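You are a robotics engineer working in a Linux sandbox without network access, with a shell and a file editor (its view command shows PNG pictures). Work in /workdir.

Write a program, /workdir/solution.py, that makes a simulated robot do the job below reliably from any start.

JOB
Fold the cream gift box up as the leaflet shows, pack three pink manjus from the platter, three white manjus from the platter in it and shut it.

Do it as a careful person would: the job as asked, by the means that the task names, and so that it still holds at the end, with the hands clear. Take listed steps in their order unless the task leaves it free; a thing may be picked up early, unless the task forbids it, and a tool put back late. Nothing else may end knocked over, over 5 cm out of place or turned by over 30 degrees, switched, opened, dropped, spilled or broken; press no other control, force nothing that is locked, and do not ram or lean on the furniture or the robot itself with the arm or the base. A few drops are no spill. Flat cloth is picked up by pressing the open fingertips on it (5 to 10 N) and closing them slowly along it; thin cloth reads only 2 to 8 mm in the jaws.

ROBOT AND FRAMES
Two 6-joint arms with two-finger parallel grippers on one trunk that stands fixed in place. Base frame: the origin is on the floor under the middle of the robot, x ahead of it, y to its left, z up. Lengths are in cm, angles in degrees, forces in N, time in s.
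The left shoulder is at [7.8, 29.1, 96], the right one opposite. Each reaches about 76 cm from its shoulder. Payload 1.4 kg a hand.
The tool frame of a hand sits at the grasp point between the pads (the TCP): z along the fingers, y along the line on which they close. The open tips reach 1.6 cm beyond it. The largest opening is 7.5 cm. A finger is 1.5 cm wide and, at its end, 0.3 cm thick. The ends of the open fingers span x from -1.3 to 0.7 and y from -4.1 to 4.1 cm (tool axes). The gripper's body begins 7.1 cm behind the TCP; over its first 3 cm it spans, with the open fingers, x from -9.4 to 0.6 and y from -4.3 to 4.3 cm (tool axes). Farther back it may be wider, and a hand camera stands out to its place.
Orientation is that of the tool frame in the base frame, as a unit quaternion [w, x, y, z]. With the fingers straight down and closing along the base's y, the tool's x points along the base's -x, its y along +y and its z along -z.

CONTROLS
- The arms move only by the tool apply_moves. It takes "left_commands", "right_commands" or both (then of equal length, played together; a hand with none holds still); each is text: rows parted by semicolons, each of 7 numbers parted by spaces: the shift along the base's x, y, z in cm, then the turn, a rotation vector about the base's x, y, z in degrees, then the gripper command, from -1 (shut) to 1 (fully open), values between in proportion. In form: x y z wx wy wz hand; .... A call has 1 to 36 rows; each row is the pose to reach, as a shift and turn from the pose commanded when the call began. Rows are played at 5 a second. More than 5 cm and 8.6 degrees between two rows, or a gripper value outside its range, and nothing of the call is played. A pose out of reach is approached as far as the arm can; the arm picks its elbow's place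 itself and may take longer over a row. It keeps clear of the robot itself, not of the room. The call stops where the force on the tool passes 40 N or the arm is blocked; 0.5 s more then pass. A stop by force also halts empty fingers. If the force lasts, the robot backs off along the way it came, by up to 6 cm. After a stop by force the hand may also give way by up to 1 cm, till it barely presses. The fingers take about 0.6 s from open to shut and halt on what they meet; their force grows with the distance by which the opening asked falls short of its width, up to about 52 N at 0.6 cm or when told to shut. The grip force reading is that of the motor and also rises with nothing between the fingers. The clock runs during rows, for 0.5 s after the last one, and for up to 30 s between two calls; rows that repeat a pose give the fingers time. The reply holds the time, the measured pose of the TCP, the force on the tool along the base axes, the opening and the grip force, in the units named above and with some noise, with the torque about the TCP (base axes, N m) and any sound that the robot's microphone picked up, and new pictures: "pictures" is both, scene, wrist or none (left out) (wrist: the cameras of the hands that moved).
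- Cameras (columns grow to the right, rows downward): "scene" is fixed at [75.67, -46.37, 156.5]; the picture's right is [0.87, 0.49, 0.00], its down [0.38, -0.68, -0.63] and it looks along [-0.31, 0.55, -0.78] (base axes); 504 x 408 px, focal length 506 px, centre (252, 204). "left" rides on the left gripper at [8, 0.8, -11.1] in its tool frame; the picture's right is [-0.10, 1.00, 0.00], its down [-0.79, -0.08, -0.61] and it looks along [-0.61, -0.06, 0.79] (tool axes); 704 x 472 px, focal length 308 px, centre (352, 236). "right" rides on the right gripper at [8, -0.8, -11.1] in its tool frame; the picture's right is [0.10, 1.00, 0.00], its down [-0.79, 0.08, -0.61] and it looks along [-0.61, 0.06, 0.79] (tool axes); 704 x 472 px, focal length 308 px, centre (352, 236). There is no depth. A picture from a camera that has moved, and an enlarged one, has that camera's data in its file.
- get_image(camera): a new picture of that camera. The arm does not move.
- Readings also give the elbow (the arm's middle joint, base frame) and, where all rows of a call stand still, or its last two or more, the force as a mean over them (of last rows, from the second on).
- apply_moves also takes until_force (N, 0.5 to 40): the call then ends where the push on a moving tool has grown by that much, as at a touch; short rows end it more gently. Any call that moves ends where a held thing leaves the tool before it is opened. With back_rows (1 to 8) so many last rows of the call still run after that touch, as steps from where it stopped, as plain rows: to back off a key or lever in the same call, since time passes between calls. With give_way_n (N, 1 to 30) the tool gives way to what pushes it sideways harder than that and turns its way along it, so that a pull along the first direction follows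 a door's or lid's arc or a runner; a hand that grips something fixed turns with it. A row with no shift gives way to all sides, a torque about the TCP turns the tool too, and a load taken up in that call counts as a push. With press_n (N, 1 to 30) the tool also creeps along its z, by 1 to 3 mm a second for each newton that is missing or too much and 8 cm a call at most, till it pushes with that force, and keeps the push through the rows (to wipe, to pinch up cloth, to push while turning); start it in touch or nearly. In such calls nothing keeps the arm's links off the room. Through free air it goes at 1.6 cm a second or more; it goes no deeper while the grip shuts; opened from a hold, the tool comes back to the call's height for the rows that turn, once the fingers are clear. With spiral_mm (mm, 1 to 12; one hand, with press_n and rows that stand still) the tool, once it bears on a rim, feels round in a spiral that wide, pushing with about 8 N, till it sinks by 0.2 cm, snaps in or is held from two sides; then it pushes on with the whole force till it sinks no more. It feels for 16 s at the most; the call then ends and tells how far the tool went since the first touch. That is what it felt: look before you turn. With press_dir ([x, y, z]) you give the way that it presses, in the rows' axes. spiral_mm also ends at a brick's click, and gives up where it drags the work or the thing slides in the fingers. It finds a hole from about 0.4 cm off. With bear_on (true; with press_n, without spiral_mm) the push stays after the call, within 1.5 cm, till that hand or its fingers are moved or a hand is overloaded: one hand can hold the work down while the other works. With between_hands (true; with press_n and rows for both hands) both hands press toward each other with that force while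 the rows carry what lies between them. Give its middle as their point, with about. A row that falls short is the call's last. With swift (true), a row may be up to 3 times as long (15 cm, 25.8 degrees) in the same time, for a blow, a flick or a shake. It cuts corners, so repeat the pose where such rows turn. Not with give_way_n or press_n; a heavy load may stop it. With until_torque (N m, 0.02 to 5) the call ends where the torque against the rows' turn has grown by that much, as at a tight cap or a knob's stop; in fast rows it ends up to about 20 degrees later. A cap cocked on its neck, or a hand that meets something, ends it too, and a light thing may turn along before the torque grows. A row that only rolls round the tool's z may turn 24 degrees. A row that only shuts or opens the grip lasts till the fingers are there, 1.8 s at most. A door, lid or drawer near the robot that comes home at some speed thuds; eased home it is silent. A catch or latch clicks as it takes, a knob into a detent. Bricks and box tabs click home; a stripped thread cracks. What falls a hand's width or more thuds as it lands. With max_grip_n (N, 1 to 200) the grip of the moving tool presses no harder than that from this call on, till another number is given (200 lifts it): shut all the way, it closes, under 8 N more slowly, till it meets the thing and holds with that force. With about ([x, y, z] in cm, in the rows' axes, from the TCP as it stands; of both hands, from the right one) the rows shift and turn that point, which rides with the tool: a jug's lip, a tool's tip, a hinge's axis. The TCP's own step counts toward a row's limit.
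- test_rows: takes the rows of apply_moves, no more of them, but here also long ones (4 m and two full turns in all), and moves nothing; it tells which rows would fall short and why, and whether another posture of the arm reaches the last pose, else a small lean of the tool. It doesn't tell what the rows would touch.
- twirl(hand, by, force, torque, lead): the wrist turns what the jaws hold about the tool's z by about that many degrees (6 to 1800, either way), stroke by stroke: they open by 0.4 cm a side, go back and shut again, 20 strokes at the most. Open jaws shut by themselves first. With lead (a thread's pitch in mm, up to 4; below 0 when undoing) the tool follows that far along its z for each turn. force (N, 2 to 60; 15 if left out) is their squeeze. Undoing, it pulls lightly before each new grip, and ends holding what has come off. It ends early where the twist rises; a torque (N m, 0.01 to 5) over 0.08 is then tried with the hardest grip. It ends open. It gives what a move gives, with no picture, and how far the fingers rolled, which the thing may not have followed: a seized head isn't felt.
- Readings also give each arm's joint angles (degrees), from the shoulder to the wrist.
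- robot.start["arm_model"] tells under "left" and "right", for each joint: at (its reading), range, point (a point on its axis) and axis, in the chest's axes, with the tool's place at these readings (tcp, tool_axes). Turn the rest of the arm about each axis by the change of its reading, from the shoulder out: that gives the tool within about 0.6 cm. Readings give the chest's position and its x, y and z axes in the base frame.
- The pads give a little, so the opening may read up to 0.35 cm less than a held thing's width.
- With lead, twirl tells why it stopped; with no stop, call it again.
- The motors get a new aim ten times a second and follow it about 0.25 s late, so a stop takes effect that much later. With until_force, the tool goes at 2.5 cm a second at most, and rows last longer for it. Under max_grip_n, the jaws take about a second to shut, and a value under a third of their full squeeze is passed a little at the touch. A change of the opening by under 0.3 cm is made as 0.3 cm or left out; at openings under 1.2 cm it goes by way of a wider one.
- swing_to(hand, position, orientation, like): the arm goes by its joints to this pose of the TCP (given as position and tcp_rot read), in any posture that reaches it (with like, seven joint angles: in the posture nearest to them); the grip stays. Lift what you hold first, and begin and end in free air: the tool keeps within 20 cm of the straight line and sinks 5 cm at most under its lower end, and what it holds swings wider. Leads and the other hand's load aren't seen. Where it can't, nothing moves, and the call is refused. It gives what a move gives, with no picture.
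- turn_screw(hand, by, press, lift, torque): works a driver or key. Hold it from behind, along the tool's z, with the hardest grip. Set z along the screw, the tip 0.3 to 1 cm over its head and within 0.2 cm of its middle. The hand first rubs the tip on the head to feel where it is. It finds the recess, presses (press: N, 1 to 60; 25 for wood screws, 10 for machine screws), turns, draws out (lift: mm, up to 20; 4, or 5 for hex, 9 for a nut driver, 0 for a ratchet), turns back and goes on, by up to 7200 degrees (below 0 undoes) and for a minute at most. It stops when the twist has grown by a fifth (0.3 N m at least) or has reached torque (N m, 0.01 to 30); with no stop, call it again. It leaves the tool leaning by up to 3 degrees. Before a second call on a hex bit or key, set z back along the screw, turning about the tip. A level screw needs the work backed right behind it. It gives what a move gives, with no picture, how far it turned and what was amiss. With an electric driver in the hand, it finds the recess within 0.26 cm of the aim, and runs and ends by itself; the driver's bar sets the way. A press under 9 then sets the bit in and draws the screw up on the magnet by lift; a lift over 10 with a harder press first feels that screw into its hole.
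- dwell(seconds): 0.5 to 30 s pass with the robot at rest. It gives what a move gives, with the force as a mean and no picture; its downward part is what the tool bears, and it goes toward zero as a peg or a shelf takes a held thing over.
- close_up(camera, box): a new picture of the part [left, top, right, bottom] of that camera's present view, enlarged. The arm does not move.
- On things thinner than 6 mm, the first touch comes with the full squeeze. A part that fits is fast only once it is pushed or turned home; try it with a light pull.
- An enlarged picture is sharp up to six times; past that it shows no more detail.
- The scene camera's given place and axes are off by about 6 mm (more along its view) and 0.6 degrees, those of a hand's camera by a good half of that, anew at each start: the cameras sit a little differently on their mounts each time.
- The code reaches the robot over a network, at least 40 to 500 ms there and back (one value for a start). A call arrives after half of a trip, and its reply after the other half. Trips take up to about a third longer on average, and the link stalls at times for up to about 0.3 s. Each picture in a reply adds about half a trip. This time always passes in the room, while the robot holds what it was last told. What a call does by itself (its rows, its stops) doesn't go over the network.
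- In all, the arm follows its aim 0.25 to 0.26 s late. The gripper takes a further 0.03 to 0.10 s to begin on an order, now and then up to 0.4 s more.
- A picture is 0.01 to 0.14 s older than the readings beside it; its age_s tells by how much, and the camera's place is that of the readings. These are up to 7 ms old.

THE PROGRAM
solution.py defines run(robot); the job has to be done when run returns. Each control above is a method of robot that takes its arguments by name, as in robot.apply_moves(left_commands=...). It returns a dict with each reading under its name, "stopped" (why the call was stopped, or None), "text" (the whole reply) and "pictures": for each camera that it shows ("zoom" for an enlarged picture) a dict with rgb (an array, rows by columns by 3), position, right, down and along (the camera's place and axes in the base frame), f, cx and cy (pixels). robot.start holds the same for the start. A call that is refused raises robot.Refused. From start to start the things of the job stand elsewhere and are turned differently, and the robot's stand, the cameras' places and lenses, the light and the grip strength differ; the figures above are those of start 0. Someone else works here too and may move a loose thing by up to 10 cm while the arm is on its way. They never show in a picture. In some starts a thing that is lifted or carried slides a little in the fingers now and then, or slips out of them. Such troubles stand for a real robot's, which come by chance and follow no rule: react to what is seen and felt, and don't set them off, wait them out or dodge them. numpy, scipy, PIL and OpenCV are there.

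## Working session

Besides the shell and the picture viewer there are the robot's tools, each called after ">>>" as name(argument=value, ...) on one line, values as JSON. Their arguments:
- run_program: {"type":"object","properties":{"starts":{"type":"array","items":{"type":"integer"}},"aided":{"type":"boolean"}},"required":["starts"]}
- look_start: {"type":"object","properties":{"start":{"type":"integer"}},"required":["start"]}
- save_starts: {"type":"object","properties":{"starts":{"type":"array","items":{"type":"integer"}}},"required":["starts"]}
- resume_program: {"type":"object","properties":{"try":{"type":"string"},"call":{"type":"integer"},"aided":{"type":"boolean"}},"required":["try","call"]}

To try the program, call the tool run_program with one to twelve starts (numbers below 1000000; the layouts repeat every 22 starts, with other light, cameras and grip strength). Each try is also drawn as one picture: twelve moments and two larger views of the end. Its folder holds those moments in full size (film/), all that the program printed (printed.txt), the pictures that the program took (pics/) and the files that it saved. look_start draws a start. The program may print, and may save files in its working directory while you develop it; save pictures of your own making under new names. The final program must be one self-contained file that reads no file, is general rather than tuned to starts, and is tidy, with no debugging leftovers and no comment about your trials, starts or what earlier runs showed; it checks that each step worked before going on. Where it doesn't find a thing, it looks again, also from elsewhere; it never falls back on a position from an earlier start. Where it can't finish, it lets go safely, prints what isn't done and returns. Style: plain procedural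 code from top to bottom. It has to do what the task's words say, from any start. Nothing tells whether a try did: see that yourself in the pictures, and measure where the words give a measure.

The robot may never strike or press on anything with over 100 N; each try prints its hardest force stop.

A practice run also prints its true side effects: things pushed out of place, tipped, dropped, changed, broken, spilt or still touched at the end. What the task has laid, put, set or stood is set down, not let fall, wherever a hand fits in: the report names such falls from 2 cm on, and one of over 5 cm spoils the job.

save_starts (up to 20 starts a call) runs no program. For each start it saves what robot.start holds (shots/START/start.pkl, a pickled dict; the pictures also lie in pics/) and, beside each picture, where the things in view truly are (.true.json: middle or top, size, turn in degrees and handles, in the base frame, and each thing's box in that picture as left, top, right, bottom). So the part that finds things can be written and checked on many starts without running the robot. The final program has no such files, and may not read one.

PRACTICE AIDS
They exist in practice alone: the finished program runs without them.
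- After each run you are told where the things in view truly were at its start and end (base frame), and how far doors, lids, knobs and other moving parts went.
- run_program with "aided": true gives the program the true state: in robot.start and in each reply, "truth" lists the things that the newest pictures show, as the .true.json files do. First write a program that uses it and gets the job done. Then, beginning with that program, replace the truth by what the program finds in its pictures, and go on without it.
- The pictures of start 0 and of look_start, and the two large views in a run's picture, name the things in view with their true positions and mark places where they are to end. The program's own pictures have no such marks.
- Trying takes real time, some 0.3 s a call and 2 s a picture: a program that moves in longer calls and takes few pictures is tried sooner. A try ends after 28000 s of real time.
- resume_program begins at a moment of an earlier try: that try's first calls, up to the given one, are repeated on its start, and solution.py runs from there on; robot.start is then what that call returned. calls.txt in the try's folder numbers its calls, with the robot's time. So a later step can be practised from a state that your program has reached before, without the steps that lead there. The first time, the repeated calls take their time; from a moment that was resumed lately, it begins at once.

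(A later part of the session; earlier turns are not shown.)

```bash
cd /workdir; wc -l src/*.py; cat mk.sh
```

```text
  314 src/1_core.py
   87 src/2_box.py
  289 src/3_room.py
  614 src/4_see.py
  467 src/5_fold.py
  239 src/6_pack.py
 2010 total
#!/bin/bash
# ./mk.sh aided|seeing|final ["RESUME tuple"] [extra files]
cd /workdir; mode=$1; resume=${2:-None}; shift; shift
case $mode in
aided) ( cat src/[12356]*.py; echo 'SL=[SLOT,mirror(SLOT)]'; sed -e '/^from model/d' -e 's/project(/project0(/g' -e 's/SLOTS/SL/' dev/edge.py; cat dev/vis0.py dev/hooks.py dev/aided.py "$@"; echo "RESUME=$resume" ) > solution.py;;
seeing) ( cat src/[1-6]*.py dev/hooks.py dev/watch.py "$@"; echo "RESUME=$resume" ) > solution.py;;
final) cat src/[1-6]*.py | sed -e '/  #D$/d' -e 's/; show(.*  #S$//' > solution.py;;
esac
python3 -m py_compile solution.py
```

```bash
cd /workdir; cat src/1_core.py src/2_box.py
```

```text
"""Fold a mailer gift box from its flat blank, pack six manjus in it and shut it.

Lengths are in cm, angles in degrees and forces in N. The box frame has its origin on the table
under the middle of the base panel, with x to the box's right and y from its front to its lid.
"""
import re
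from functools import lru_cache
from itertools import product

import numpy as np
import cv2
from scipy.ndimage import map_coordinates
from scipy.optimize import least_squares
from scipy.spatial.distance import cdist
from scipy.spatial.transform import Rotation

HANDS = ('left', 'right')
OTHER = {'left': 'right', 'right': 'left'}
SIDE = {'left': 1, 'right': -1}
TABLE = 72.0
JOINTS = [0, 1, 3, 4, 5, 6]
CHEST = np.array([0.0, 0.0, 96.0])
LAG = np.array([0.33, 0.8, 0.45, 0.35, 0.45, 0.3])
GIVE = np.degrees(1 / np.array([80.0, 80.0, 80.0, 10.0, 10.0, 10.0]))
MASSES = np.triu(np.ones((6, 6)))[:, 1:] * [0.137, 0.098, 0.044, 0.039, 0.088]
MASS_PLACES = (np.eye(6)[1:] + np.eye(6)[[2, 3, 3, 4, 5]]) / 2
TIP = np.array([0.0, 0.0, 1.6])
UP = np.array([0.0, 0.0, 1.0])
SKEW = np.cross(np.eye(3), np.eye(3)[:, None]).reshape(3, 9)
BEARING = np.array([[1, 1, 0], [-1, 1, 0], [0, 0, 2 ** 0.5]]) / 2 ** 0.5  # the box's axes when both arms reach it best
S = {}  # all that is known of the robot and the things on the table


class Trouble(Exception):
    """A step that could not be done."""


class Slip(Trouble):
    """What lay between the fingers has left them."""


# ---------------------------------------------------------------- geometry

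def unit(v):
    v = np.array(v, float)
    return v / np.sqrt(dot(v, v))[..., None]


def dot(a, b):
    return (a * b).sum(-1)


def cross(a, b):
    return apply(skew(a), b)


def skew(v):
    return (v @ SKEW).reshape(*v.shape[:-1], 3, 3)


def apply(R, v):
    return (R @ np.asarray(v, float)[..., None])[..., 0]


def turn(v):
    """Rotation matrices of rotation vectors in degrees."""
    v = np.radians(v)
    K, a = skew(v), np.sqrt(dot(v, v) + 1e-16)[..., None, None]
    return np.eye(3) + np.sin(a) / a * K + 2 * (np.sin(a / 2) / a) ** 2 * K @ K


def rotvec(R):
    v = np.array([R[2, 1] - R[1, 2], R[0, 2] - R[2, 0], R[1, 0] - R[0, 1]]) / 2
    sine, cosine = np.sqrt(v @ v), (R[0, 0] + R[1, 1] + R[2, 2] - 1) / 2
    if cosine < -0.9:
        return np.degrees(Rotation.from_matrix(R).as_rotvec())
    return np.degrees(v * np.arctan2(sine, cosine) / max(sine, 1e-15))


def frame(z, x):
    """Tool axes from the fingers' direction and a hint for its x axis."""
    z = unit(z)
    x = unit(x - z * dot(z, x)[..., None])
    return np.stack([x, cross(z, x), z + 0 * x], -1)


# ---------------------------------------------------------------- arm model

def chain(h, q):
    """Nominal TCP, tool axes, joint points and joint axes at one or many sets of angles."""
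    m = S['arm'][h]
    R = turn(m['axis'] * (q - m['at'])[..., None])
    for j in range(1, 6):
        R[..., j, :, :] = R[..., j - 1, :, :] @ R[..., j, :, :]
    links = apply(R, np.diff(m['point'], axis=0, append=[m['tcp']]))
    ends = CHEST + m['point'][0] + np.cumsum(links, -2)
    return ends[..., 5, :], R[..., 5, :, :] @ m['axes'], ends - links, apply(R, m['axis'])


def gravity_torques(O, P, A):
    centres = MASS_PLACES @ P
    centres[..., 4, :] += 4 * O[..., 2]
    return cross(A, MASSES @ centres - MASSES.sum(1)[:, None] * P)[..., 2] * -1


def true_chain(h, q, cal=None):
    """As chain, with the joint offsets, the sag and the mounting found by calibration."""
    c = S['cal'][h] if cal is None else cal
    T, O, P, A = chain(h, q + c[0:6] + c[6:12] * gravity_torques(*chain(h, q)[1:]))
    R, pivot = turn(c[12:15]), np.array([40.0, 15.0, 72.0])
    shift = pivot + c[15:18] - R @ pivot
    return (T + O @ c[18:21]) @ R.T + shift, R @ O, P @ R.T + shift, A @ R.T


def solve(h, p, R, q, model=true_chain, rounds=40):
    """Joint angles for a TCP pose, and how far they fall short of it."""
    lo, hi = S['arm'][h]['range']
    for _ in range(rounds):
        T, O, P, A = model(h, q)
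        e = np.r_[p - T, 20 * np.radians(rotvec(R @ O.T))]
        if np.abs(e).max() < 0.005:
            break
        J = np.r_[cross(A, T - P).T, 20 * A.T]
        d = np.degrees(np.linalg.solve(J.T @ J + 0.3 * np.eye(6), J.T @ e))
        q = np.clip(q + d * min(1, 25 / np.abs(d).max()), lo + 1.5, hi - 1.5)
    return q, np.abs(e).max()


def joints(h):
    """Measured joint angles, with the play of the first joint taken off."""
    q = np.array(S['reply'][h + '_joint angles'])[JOINTS]
    q[0] -= 0.16 * np.tanh((S['sent'][h][0] - q[0]) / 0.1)
    return q


def pose(h):
    """Where the middle between the fingertips truly is, and the tool's axes."""
    T, O = true_chain(h, joints(h))[:2]
    return T + O @ TIP, O


# ---------------------------------------------------------------- motion

def begin(robot):
    S.update(robot=robot, reply=robot.start, arm={}, cal={}, mount={}, sent={}, command={}, aim={}, grip={},
             lag={}, push={}, things={}, manjus=[], angle={}, attempt=0, clicks=0, slack=1.2, holder=None,
             unsure=set(), dice=np.random.default_rng(1))
    for h in HANDS:
        m = robot.start['arm_model'][h]
        part = {k: np.array(m[k], float)[JOINTS] for k in ('at', 'point', 'axis', 'range')}
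        S['arm'][h] = dict(at=part['at'], point=part['point'], axis=unit(part['axis']),
                           range=part['range'].T, tcp=np.array(m['tcp']),
                           axes=Rotation.from_matrix(np.array(m['tool_axes']).T).as_matrix())
        S['cal'][h] = CAL_MEAN.copy()
        S['grip'][h] = 7.5
        restart(h)


def restart(h, measured=None):
    """Take the measured pose as the commanded one, as the robot does at a stop."""
    S['sent'][h] = np.array(S['reply'][h + '_joint angles'])[JOINTS] if measured is None else measured
    S['command'][h] = chain(h, S['sent'][h])[:2]
    S['aim'][h] = S['sent'][h].copy()
    S['lag'][h], S['push'][h] = np.zeros(6), np.zeros(3)


def reset_command(h):
    """A stop leaves the commanded pose known only roughly; in free air, tell the robot what it is to be."""
    if h in S['unsure']:
        S['unsure'].remove(h)
        p, R = S['command'][h]
        call('swing_to', hand=h, position=p.tolist(), orientation=np.roll(Rotation.from_matrix(R).as_quat(), 1).tolist(),
             like=list(S['reply'][h + '_joint angles']))
        print('   reset', h, miss(h))  #D


def call(name, **arguments):
    try:
        reply = getattr(S['robot'], name)(**arguments)
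    except S['robot'].Refused as refusal:
        raise Trouble('%s was refused: %s' % (name, refusal))
    if 'left_position' in reply:
        S['reply'] = reply
    S['clicks'] += sum(heard.count('click') for heard in re.findall(r'heard.*', reply['text']))
    return reply


def aim(h):
    """The fingertip pose that the hand was last sent to."""
    T, O = true_chain(h, S['aim'][h])[:2]
    return T + O @ TIP, O


def way(p=None, R=None, gap=None, push=None, **angle):
    """A waypoint: fingertip place, tool axes, opening and a force to exert. None keeps the last."""
    return dict(p=None if p is None else np.array(p, float), R=R, gap=gap, push=push, angle=angle)


def plan(paths, speed=3.0, spin=6.0):
    """Rows of joint angles, opening and force that lead through the waypoints of each hand."""
    rows = {h: [] for h in paths}
    last = {h: (*aim(h), S['grip'][h], S['push'][h], S['aim'][h]) for h in paths}
    for i in range(max(len(v) for v in paths.values())):
        goal, n = {}, 1
        for h, path in paths.items():
            w = path[i] if i < len(path) else way()
            goal[h] = [old if w[k] is None else w[k] for k, old in zip(('p', 'R', 'gap', 'push'), last[h])]
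            n = max(n, np.linalg.norm(goal[h][0] - last[h][0]) / speed,
                    np.linalg.norm(rotvec(goal[h][1] @ last[h][1].T)) / spin,
                    np.linalg.norm(np.subtract(goal[h][3], last[h][3])) / 2.0)
        n = int(np.ceil(n - 1e-3))
        for h in paths:
            p0, R0, gap0, push0, q = last[h]
            p1, R1, gap1, push1 = goal[h]
            for f in np.arange(1, n + 1) / n:
                R = turn(f * rotvec(R1 @ R0.T)) @ R0
                q, short = solve(h, p0 + f * (p1 - p0) - R @ TIP, R, q)
                if short > 0.3:
                    raise Trouble('the %s hand cannot reach %s' % (h, np.round(p1, 1)))
                rows[h].append((q, gap0 + f * (gap1 - gap0), push0 + f * (np.array(push1) - push0)))
            last[h] = (p1, R1, gap1, np.array(push1, float), q)
    return rows


def led(h, q, push):
    """The joint angles to ask for so that the soft joints exert a force at q."""
    T, O, P, A = chain(h, q)
    lo, hi = S['arm'][h]['range']
    torque = apply(cross(A, (T + O @ TIP)[..., None, :] - P), push) / 100
    return np.clip(q + torque * (GIVE + S['cal'][h][6:12]), lo + 1.1, hi - 1.1)


def asked(rows):
    """What to ask for in each row: the joints are led by their friction and force, in steps that a row allows."""
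    last = {h: {key: S[key][h] for key in ('aim', 'lag', 'command')} for h in rows}
    for row in zip(*rows.values()):
        goal = {}
        for h, (q, gap, push) in zip(rows, row):
            lag = np.clip(last[h]['lag'] + 4 * (q - last[h]['aim']), -LAG, LAG)
            sent = led(h, q, push) + lag
            goal[h] = dict(sent=sent, aim=q, lag=lag, grip=gap, push=push, command=chain(h, sent)[:2])
        steps = {h: between(last[h]['command'], goal[h]['command']) for h in rows}
        n = int(max(max(np.linalg.norm(shift) / 4.8, np.linalg.norm(spin) / 8.3) for shift, spin in steps.values())) + 1
        for f in np.arange(1, n + 1) / n:
            yield {h: dict(goal[h], command=(last[h]['command'][0] + f * shift, turn(f * spin) @ last[h]['command'][1]))
                   for h, (shift, spin) in steps.items()}
        last = goal


def between(start, end):
    """The shift and the turn from one pose to another."""
    return end[0] - start[0], rotvec(end[1] @ start[1].T)


def play(rows, hold=0, **options):
    """Send planned rows, and keep track of what the robot takes as commanded."""
    waiting = list(asked({h: r + r[-1:] * hold for h, r in rows.items()}))
    while waiting:
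        batch, commands = waiting[:36], {}
        for h in rows:
            lines = [np.r_[(*between(S['command'][h], row[h]['command']), np.clip(row[h]['grip'] / 3.75 - 1, -1, 1))] for row in batch]
            commands[h + '_commands'] = '; '.join(' '.join('%.3f' % v for v in line) for line in lines)
        lagging = {h: np.array(S['reply'][h + '_joint angles'])[JOINTS] - S['aim'][h] for h in rows}
        aims = [dict(S['aim'])] * 3 + [{h: row[h]['aim'] for h in rows} for row in batch]
        reply = call('apply_moves', pictures='none', **commands, **options)
        short = re.search(r'out of reach[^:]*: rows? (\d+).*?short by ([\d.]+) cm and ([\d.]+)', reply['text'])
        slip = re.search(r'row (\d+).*held thing left', reply['stopped'] or '')
        played = int((slip or short).group(1)) if slip or short else len(batch)
        for h in rows:
            for key, value in batch[played - 1][h].items():
                S[key][h] = value
            if reply['stopped']:
                restart(h, aims[played][h] + lagging[h] if slip else None)
                S['unsure'].add(h)
        if slip:
            raise Slip('what was held has left the fingers')
        if reply['stopped'] or (short and float(short.group(2)) + float(short.group(3)) / 5 > S['slack']):
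            raise Trouble('the move ended early: %s' % (reply['stopped'] or 'out of reach'))
        waiting = waiting[played:]


def move(speed=3.0, spin=6.0, hold=0, options=None, **paths):
    """Lead one hand or both through waypoints, at so many cm and degrees a row."""
    paths = {h: w if isinstance(w, list) else [w] for h, w in paths.items()}
    if paths:
        play(plan(paths, speed, spin), hold, **(options or {}))


def miss(h):
    """How far the fingertips are from where they were sent."""
    return aim(h)[0] - pose(h)[0]


def settle(h, within=0.25):
    """Take out what friction has left of a free hand's error."""
    p, R = aim(h)
    for _ in range(3):
        error = p - pose(h)[0]
        if np.linalg.norm(error) < within or np.linalg.norm(error) > 1.5:
            return
        move(hold=1, **{h: way(aim(h)[0] + 0.7 * error, R)})


# ---------------------------------------------------------------- calibration
# joint offsets, sag per N m, base turn and shift, tool shift, camera turn and shift
CAL_MEAN = np.r_[np.zeros(6), 0, 0.05, 0.03, 0.52, 0.6, 0, 0, -0.9, 0, 0, 0, 0.3, np.zeros(9)]
CAL_SPREAD = np.r_[1, 1, 1, 1.5, 1.5, 4, 1e-3, 0.02, 0.04, 0.1, 0.3, 1e-3, [0.6] * 3, [0.8] * 3, [0.1] * 3, [0.35] * 3, [0.35] * 3]


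def camera_pose(h, q, cal=None):
    c = S['cal'][h] if cal is None else cal
    T, O = true_chain(h, q, c)[:2]
    R, t = S['mount'][h]
    return O @ turn(c[21:24]) @ R, T + O @ (t + c[24:27])


# ---------------------------------------------------------------- the box

def mirror(outline):
    return [(-x, y) for x, y in outline][::-1]


WALL = [(10.15, -7.35), (15.2, -7.35), (15.2, 7.35), (10.15, 7.35)]
BACK_EAR = [(10.45, 7.35), (15.0, 7.35), (15.0, 11.25), (14.0, 13.2), (10.45, 13.2)]
FRONT_EAR = [(x, -y) for x, y in BACK_EAR][::-1]
WING = [(9.75, 13.35), (10.55, 13.65), (11.75, 14.55), (13.05, 16.3), (13.95, 18.15), (13.95, 24.75), (9.75, 26.35)]
TAB = [(3.95, -18.22), (3.95, -18.52), (7.2, -18.52), (7.2, -18.22), (9.55, -18.22), (9.85, -13.44)]
SLOT = [(3.75, -7.15), (7.4, -7.15), (7.4, -6.69), (3.75, -6.69)]
# The flat blank: parent, a point on the crease, its axis and the outline of the base, the right and left sides,
# their back and front ears, the front wall, wall top and inner wall, the back wall, the lid, its wings and its flap.
PANELS = {
    'base': (None, (0, 7.65), (-1, 0), [(-10.15, -7.65), (10.15, -7.65), (10.15, 7.65), (-10.15, 7.65)]),
    'rs': ('base', (10.15, 0), (0, -1), WALL),
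    'ls': ('base', (-10.15, 0), (0, 1), mirror(WALL)),
    'rbe': ('rs', (0, 7.33), (1, 0), BACK_EAR),
    'lbe': ('ls', (0, 7.33), (1, 0), mirror(BACK_EAR)),
    'rfe': ('rs', (0, -7.33), (-1, 0), FRONT_EAR),
    'lfe': ('ls', (0, -7.33), (-1, 0), mirror(FRONT_EAR)),
    'fw': ('base', (0, -7.65), (-1, 0), [(-10.25, -12.75), (10.25, -12.75), (10.25, -7.65), (-10.25, -7.65)]),
    'wt': ('fw', (0, -12.75), (-1, 0), [(-9.85, -13.44), (9.85, -13.44), (9.85, -12.75), (-9.85, -12.75)]),
    'iw': ('wt', (0, -13.44), (-1, 0), mirror(TAB) + TAB),
    'bw': ('base', (0, 7.65), (1, 0), [(-10.15, 7.65), (10.15, 7.65), (10.15, 12.78), (-10.15, 12.78)]),
    'l': ('bw', (0, 12.78), (1, 0), [(-9.75, 12.78), (9.75, 12.78), (9.75, 27.1), (-9.75, 27.1)]),
    'rlw': ('l', (9.75, 0), (0, -1), WING),
    'llw': ('l', (-9.75, 0), (0, 1), mirror(WING)),
    'lf': ('l', (0, 27.1), (1, 0), [(-9.2, 27.1), (9.2, 27.1), (8.05, 31.35), (-8.05, 31.35)]),
}
TITLES = {'rs': 'right side', 'ls': 'left side', 'rbe': 'right back ear', 'lbe': 'left back ear',
          'rfe': 'right front ear', 'lfe': 'left front ear', 'rlw': 'right wing', 'llw': 'left wing', 'lf': 'tuck flap'}
MIDDLES = {name: np.r_[(np.min(v[3], 0) + np.max(v[3], 0)) / 2, 0.15] for name, v in PANELS.items()}
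HALVES = np.array([np.r_[np.ptp(v[3], axis=0) / 2, 0.15] for v in PANELS.values()])


def panel_poses(angle):
    """For each panel, the turn and shift that take its flat place to its folded one (box frame)."""
    poses = {}
    for name, (parent, point, axis, _) in PANELS.items():
        R, t = poses.get(parent, (np.eye(3), np.zeros(3)))
        hinge, Rh = np.array([*point, 0.15]), turn(np.array([*axis, 0.0]) * angle.get(name, 0.0))
        poses[name] = R @ Rh, t + R @ (hinge - Rh @ hinge)
    return poses


def strip_at(fw, total):
    """The front wall's angle, with a total bend shared out between the two creases of the wall top."""
    top = np.interp(total, [-20, 0, 130, 180], [-5, 0, 12, 66])
    return dict(fw=fw, wt=top, iw=total - top)


def on_panel(name, x, y, **changes):
    """A point in the middle of the card and the panel's axes, in the base frame."""
    R, t = panel_poses({**S['angle'], **changes})[name]
    o, B = S['box']
    return o + B @ (R @ [x, y, 0.15] + t), B @ R


def W(x, y, z):
    """A point of the box frame in the base frame."""
    return S['box'][0] + V(x, y, z)


def V(x, y, z):
    """A direction of the box frame in the base frame."""
    return apply(S['box'][1], [x, y, z])


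def leaning(z, camera):
    """Tool axes from the directions of the fingers and of the camera's side, in the box frame."""
    return frame(V(*z), V(*camera))


def touching(R, edge, normal, outward, depth):
    """Fingertip place at which the shut fingers, reaching over a panel's edge by depth, touch its face; and the point of touch."""
    tips = np.array([(x, y, 0) for x in (0.6, -0.55) for y in (0.22, -0.22)]) @ R.T
    rays = np.array([(x, y, -1) for x in (0, -0.9) for y in (0.175, -0.175)]) @ R.T
    sunk = -depth - (tips @ outward).min()
    length = np.clip(-(tips @ outward + sunk) / np.maximum(rays @ outward, 1e-3), 0, 4)
    corners = np.r_[tips, tips + length[:, None] * rays]
    first = corners[np.argmax(corners @ normal)]
    place = edge + sunk * outward - (0.15 + first @ normal) * normal
    return place, place + first
```

```bash
cd /workdir; cat src/3_room.py
```

```text
# ---------------------------------------------------------------- the hand as balls (x, [y,] z, radius in tool axes)
FINGER = np.array([(0.45, 1.45, 0.11), (-0.4, 1.45, 0.11), (0.3, 0, 0.25), (-1.7, 0, 0.25), (0.25, -1.3, 0.37),
                   (-1.3, -1.3, 0.37), (-2.8, -1.3, 0.37), (0, -3, 0.7), (-2, -3, 0.7), (-3.9, -3, 0.7),
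                   (-0.5, -5.9, 1.2), (-2.5, -5.5, 1.2), (-4.5, -5.1, 1.2), (-6.5, -5.7, 1.1), (-8.5, -6.2, 1.0)])
HAND = np.array([(x, s * r, z, r) for s in (1, -1) for x, z, r in FINGER]
                + [(x, y, -8.2, 1.3) for x in (-0.5, -3, -5.7, -8.3) for y in (-3.2, -1.1, 1.1, 3.2)]
                + [(-4.4, 0, z, 3.0) for z in (-11, -14, -17, -20)] + [(-7.8, 0, -10.3, 1.4)]
                + [(x, y, -8.2, 1.0) for x in (-1.5, -7.3) for y in (-4.7, 4.7)]
                + [(x, 0, -12.3, 0.8) for x in (0, 2, 4, 6)] + [(8.7, 0, -12.2, 1.9)])
ON_FINGER = np.arange(len(HAND) + 6) < 2 * len(FINGER)
SLIDE = np.outer(np.sign(HAND[:, 1]) * (1 * ON_FINGER[:-6] - (np.abs(HAND[:, 1]) > 4.5)), [0, 0.5, 0])
MARGIN = np.r_[np.where(HAND[:, 2] < -10.5, 1.0, 1.8), [1.0] * 6]
RADII = np.r_[HAND[:, 3], 3.8, 4.0, 4.5, 4.5, 5, 5]
BULK = [10, 14, 25, 29, 30, 33, 42, 45, 47, 49, 56, 59, 60, 61, 63]


def balls(h, q, gap, model=true_chain):
    """Centres of the balls that make up the hand and the forearm."""
    T, O, P, _ = model(h, q)
    local = HAND[:, :3] + np.asarray(gap)[..., None, None] * SLIDE
    wrist, z = P[..., 4, :], O[..., 2]
    motor = wrist + 2 * unit(cross(z, cross(wrist - P[..., 5, :], z)))
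    forearm = P[..., 3:4, :] + np.linspace(0, 1, 5)[:, None] * (P[..., 2:3, :] - P[..., 3:4, :])
    return np.concatenate([T[..., None, :] + local @ O.swapaxes(-1, -2), motor[..., None, :], forearm], -2)


def box_distance(points, half):
    d = np.maximum(np.abs(points) - half, 0)
    return np.sqrt(dot(d, d))


# ---------------------------------------------------------------- finding room
BAR = np.array([(4, 0, 83.9), (12, 42, 2.4)])
WHY = [0]  #D


def radial(h, p):
    return unit((p - [6, SIDE[h] * 30, 0]) * [1, 1, 0])


def tool(h, p, pitch, side=0, roll=0):
    """Tool axes pitched away from the shoulder, leant sideways and rolled."""
    r = radial(h, p)
    return turn(side * r) @ turn(-pitch * cross(UP, r)) @ frame(-UP, -r) @ turn(np.multiply.outer(roll, UP))


def rough_posture(h, p, R):
    """Joint angles for fingertip poses by the arm's plain geometry, or None where it is too short."""
    wrist, z = p + R @ [-4.4, 0, -18.3], R[..., 2]
    r = radial(h, wrist)
    across = cross(UP, r)
    link = unit(z - across * dot(z, across)[..., None])
    d = wrist - 7.4 * link - [6, SIDE[h] * 30, 96] - 2 * r
    cosine = (dot(d, d) - 26.4 ** 2 - 25.2 ** 2) / (2 * 26.4 * 25.2)
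    if np.abs(cosine).max() > 0.985:
        return None
    bend = np.arccos(cosine)
    shoulder = np.arctan2(dot(d, r), d[..., 2]) - np.arctan2(25.2 * np.sin(bend), 26.4 + 25.2 * cosine)
    pitch = np.arctan2(dot(link, r), link[..., 2]) % (2 * np.pi)
    axis = cross(link, across)
    q = np.stack([-SIDE[h] * np.arctan2(r[..., 1], r[..., 0]), shoulder, bend + 0.24, pitch - shoulder - bend - 0.24,
                  np.arccos(-SIDE[h] * dot(z, across)),
                  -SIDE[h] * np.arctan2(dot(R[..., 1], axis), -dot(R[..., 0], axis))], -1)
    return np.degrees(q) - S['cal'][h][:6]


def posture(h, p, R, spare=5.0):
    """Joint angles for fingertip poses, or None where one of them is out of reach."""
    lo, hi = S['arm'][h]['range']
    q = rough_posture(h, p, R)
    if q is None or np.any(q < lo - 5) or np.any(q > hi + 5):
        return None
    T, O = true_chain(h, q)[:2]
    q = rough_posture(h, 2 * p - T - O @ TIP, R @ O.swapaxes(-1, -2) @ R)
    return q if q is not None and np.all(q > lo + spare) and np.all(q < hi - spare) else None


@lru_cache(maxsize=512)
def slabs(angles):
    """Axes and middles of the panels in the box frame."""
    poses = panel_poses(dict(angles))
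    return np.array([R for R, _ in poses.values()]), np.array([t + R @ MIDDLES[k] for k, (R, t) in poses.items()])


def clearance(h, q, gap, angles=({},), touch=(), push=None):
    """The room that the arm has to the robot, the table and the things on it at each posture; and its balls."""
    true, asked = balls(h, q, gap), balls(h, q if push is None else led(h, q, push), gap, chain)
    free = {False: -RADII, True: 99 * ON_FINGER - RADII}
    room = {'robot': np.minimum(box_distance(asked - BAR[0], BAR[1]) - MARGIN, box_distance(true - BAR[0], BAR[1]) - 0.5) - RADII,
            'post': (box_distance(asked - [6, SIDE[h] * 30, 91], [1.5, 1.5, 5]) - 5.2 - RADII)[:, :-2],
            'table': true[..., 2] - TABLE + free['table' in touch]}
    for name, (centre, axes, half) in S['things'].items():
        room[name] = box_distance((true - centre) @ axes, half) + free[name in touch]
    if S['manjus']:
        d = true[:, :, None] - np.array([m['at'] for m in S['manjus']])
        beside = np.maximum(np.hypot(d[..., 0], d[..., 1]) - 0.9, 0)
        room['manjus'] = np.hypot(beside, d[..., 2]).min(-1) - 1.4 - RADII
    room = {name: r.min(-1) for name, r in room.items()}
    if 'box' in S:
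        o, B = S['box']
        R, t = map(np.array, zip(*[slabs(tuple({**S['angle'], **angle}.items())) for angle in angles]))
        away = box_distance((((true - o) @ B)[:, None] - t[:, :, None]) @ R, HALVES[:, None]) - RADII
        flat = (R[..., 2, 2] > 0.99) & (t[..., 2] < 0.5) & ('table' in touch)
        away += 99 * (flat | [name in touch for name in PANELS])[..., None] * ON_FINGER
        room.update(zip(PANELS, away.min(-1).T))
    WHY[0] = min((r.min(), k) for k, r in room.items())  #D
    return np.min(list(room.values()), 0), np.array([true, asked])


def apart(a, b, some=slice(None)):
    """The room between two arms, for each posture of the second."""
    a, b, r = a[:, :, some], b[:, :, some], RADII[some]
    gaps = [(cdist(b[i].reshape(-1, 3), a[i].reshape(-1, 3)) - np.tile(r, a.shape[1])).min(1) for i in (0, 1)]
    return (np.minimum(gaps[0] - 0.7, gaps[1] - 1.5).reshape(-1, len(r)) - r).min(1)


def rate(h, path, touch):
    """The least room along a path, and the balls that the arm fills on it."""
    q = posture(h, np.array([w['p'] for w in path]), np.array([w['R'] for w in path]))
    if q is None:
        return -99.0, None
    push = np.array([np.zeros(3) if w['push'] is None else w['push'] for w in path])
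    room, filled = clearance(h, q, [w['gap'] for w in path], [w['angle'] for w in path], touch, push)
    return room.min(), filled


def ranked(options, enough=1.5, keep=200):
    """Options (cost, hand, path, what may be touched) that have room, best first by room less cost."""
    found = []
    for cost, h, path, touch in sorted(options, key=lambda o: o[0]):
        room, filled = rate(h, path, touch)
        if room > -0.3:
            cost += 0.5 * min(S['attempt'], 2) * S['dice'].random()
            found.append(dict(cost=cost, hand=h, path=path, room=min(room, enough), balls=filled))
            found[-1]['why'] = WHY[0]  #D
        if len(found) >= keep:
            break
    return sorted(found, key=lambda o: o['cost'] - o['room'])


def choose(options, what):
    found = ranked(options)
    if not found:
        raise Trouble('no room to ' + what)
    debug(what, found[0])  #D
    return found[0]


def choose_pair(options, helpers, what, extra=lambda a, b: 0.0):
    """The best working path together with a place for the other hand."""
    best, support = (-99.0,), {}
    for a in ranked(options):
        h = OTHER[a['hand']]
        if h not in support:
            support[h] = ranked(helpers(h), keep=600)
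        if a['room'] - a['cost'] <= best[0] or not support[h]:
            continue
        bounds = apart(a['balls'][:, ::-3], np.stack([b['balls'][:, -2] for b in support[h]], 1), BULK)
        for b, bound in zip(support[h], bounds):
            room, cost = min(a['room'], b['room']), a['cost'] + b['cost']
            if bound > -0.3 and min(room, bound) - cost > best[0] and min(room, bound) - cost - extra(a, b) > best[0]:
                room = min(room, apart(a['balls'], b['balls'][:, -3:]).min())
                if room > -0.3:
                    best = max(best, (room - cost - extra(a, b), a, b), key=lambda o: o[0])
    if len(best) == 1:
        raise Trouble('no room to ' + what)
    debug(what, *best[1:])  #D
    return best[1:]


def joint_rows(h, stops, gap):
    """Rows that lead through the given joint angles."""
    rows = []
    for a, b in zip(stops, stops[1:]):
        marks = [chain(h, a + f * (b - a)) for f in np.linspace(0, 1, 5)]
        steps = max(max(np.linalg.norm(u[0] - v[0]) / 3.0, np.linalg.norm(rotvec(u[1] @ v[1].T)) / 6.0)
                    for u, v in zip(marks, marks[1:]))
        n = max(1, int(np.ceil(4 * steps)))
        rows += [(a + f * (b - a), gap, np.zeros(3)) for f in np.arange(1, n + 1) / n]
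    return rows


def exact(h, p, R):
    q = posture(h, p, R, spare=2.0)
    if q is not None:
        q, short = solve(h, p - R @ TIP, R, q)
        if short < 0.1:
            return q
    return None


def route(h, goal, gap):
    """Rows that lead to the given joint angles with the most room, and by how much they graze something."""
    start, k, dice = S['aim'][h], OTHER[h], S['dice']
    other = clearance(k, S['aim'][k][None], S['grip'][k], push=S['push'][k])[1]
    lo, hi = S['arm'][h]['range']

    def raised(q, height):
        T, R = true_chain(h, q)[:2]
        p = T + R @ TIP
        rise = max(0.0, TABLE + height - p[2])
        found = (exact(h, p + rise * UP - back * rise * radial(h, p), R) for back in (0.0, 0.5, 1.0) if rise)
        return [q for q in found if q is not None][:1]

    def judged(stops):
        rows = joint_rows(h, [start] + stops + [goal], gap)
        room, filled = clearance(h, np.array([start] + [row[0] for row in rows]), gap)
        room, steps = np.minimum(room, apart(other, filled)), 0.4 * np.arange(len(room))
        lack = np.maximum(np.minimum(2.0, np.minimum(room[0] + steps, room[-1] + steps[::-1])) - room, 0)
        return dict(cost=lack.max() + 0.1 * lack.sum() + 0.01 * len(rows), lack=lack.max(), stops=stops, rows=rows,
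                    graze=min(room[0], room[-1], 0) - room.min())

    best = judged([])
    for via, height in product(([], [exact(h, *parked(h))]), (8, 12, 17, 23)):
        if best['lack'] > 0.2:
            best = min(best, judged(raised(start, height) + via + raised(goal, height)), key=lambda o: o['cost'])
    for _ in range(250):
        if best['lack'] > 0.3:
            stops, i = list(best['stops']), dice.integers(len(best['stops']) + 1)
            a, b = ([start] + stops + [goal])[i:i + 2]
            moved = i < len(stops) and dice.random() < 0.6
            q = b if moved else a + dice.random() * (b - a)
            stops[i:i + moved] = [np.clip(q + dice.normal(size=6) * dice.random() * [8, 8, 10, 14, 16, 25], lo + 3, hi - 3)]
            best = min(best, judged(stops), key=lambda o: o['cost'])
    if best['lack'] > 0.5: print('   travel lack', h, round(best['lack'], 1), round(best['graze'], 1))  #D
    return best['rows'], best['graze']


def travel(h, p, R, gap=None, check=None, graze=0.3):
    """Bring a hand through free air to a fingertip pose, with a check shortly before it is there."""
    goal = exact(h, p, R)
    if goal is None:
        raise Trouble('the %s hand cannot reach %s' % (h, np.round(p, 1)))
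    if S['push'][h].any():
        move(**{h: way(push=np.zeros(3))})
    rows, grazes = route(h, goal, S['grip'][h] if gap is None else gap)
    if grazes > graze:
        raise Trouble('no free way for the %s hand' % h)
    if check:
        T, O = true_chain(h, np.array([row[0] for row in rows]))[:2]
        far = max(1, np.sum(np.linalg.norm(T + O @ TIP - p, axis=1) > 3))
        play({h: rows[:far]})
        check()
        rows = rows[far:]
    play({h: rows})


def parked(h, aside=0.0):
    p = np.array([28.0, 48, 88] if h == 'left' else [24.0, -44, 88]) + aside * np.array([-14, 10 * SIDE[h], 3])
    return p, tool(h, p, 15)


def park(*hands, aside=0.0):
    for h in hands:
        if np.linalg.norm(aim(h)[0] - parked(h, aside)[0]) > 1:
            travel(h, *parked(h, aside), graze=2.0)
        reset_command(h)


def withdraw():
    """Stop pushing, let go of the card and take the hands away, last the one that holds the box down."""
    def press(h):
        if not S['push'][h].any():
            move(**{h: way(push=-10 * UP)})

    def ease(h):
        (p, R), gap = pose(h), S['reply'][h + '_finger_gap']
        wide = min(7.5, gap + (4 if holder else 2)) * (gap > 0.15)
        if p[2] < TABLE + 14 or S['push'][h].any():
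            move(speed=1.0, hold=3, **{h: way(p, R, wide, np.zeros(3))})

    def lift(h):
        p, R = aim(h)
        rise = np.clip(TABLE + 11 - p[2], 2, 8)
        ends = [p + rise * (unit(UP - R[:, 2]) - back * radial(h, p)) for back in (0, 0.3, 0.6)]
        for end in [end for end in ends if p[2] < TABLE + 14 and exact(h, end, R) is not None][:1]:
            move(speed=1.0, **{h: way(end)})

    holder, S['holder'], S['slack'] = S['holder'], None, 6.0
    first, second = sorted(HANDS, key=lambda h: (h == holder, -pose(h)[0][2]))
    steps = [(press if holder else ease, second), (ease, first), (lift, first), (park, first)]
    for step, h in steps + [(ease, second)] * bool(holder) + [(lift, second), (park, second), (park, first)]:
        try:
            step(h)
        except Trouble as trouble:
            print('While withdrawing: %s' % trouble)
    S['slack'] = 1.2
```

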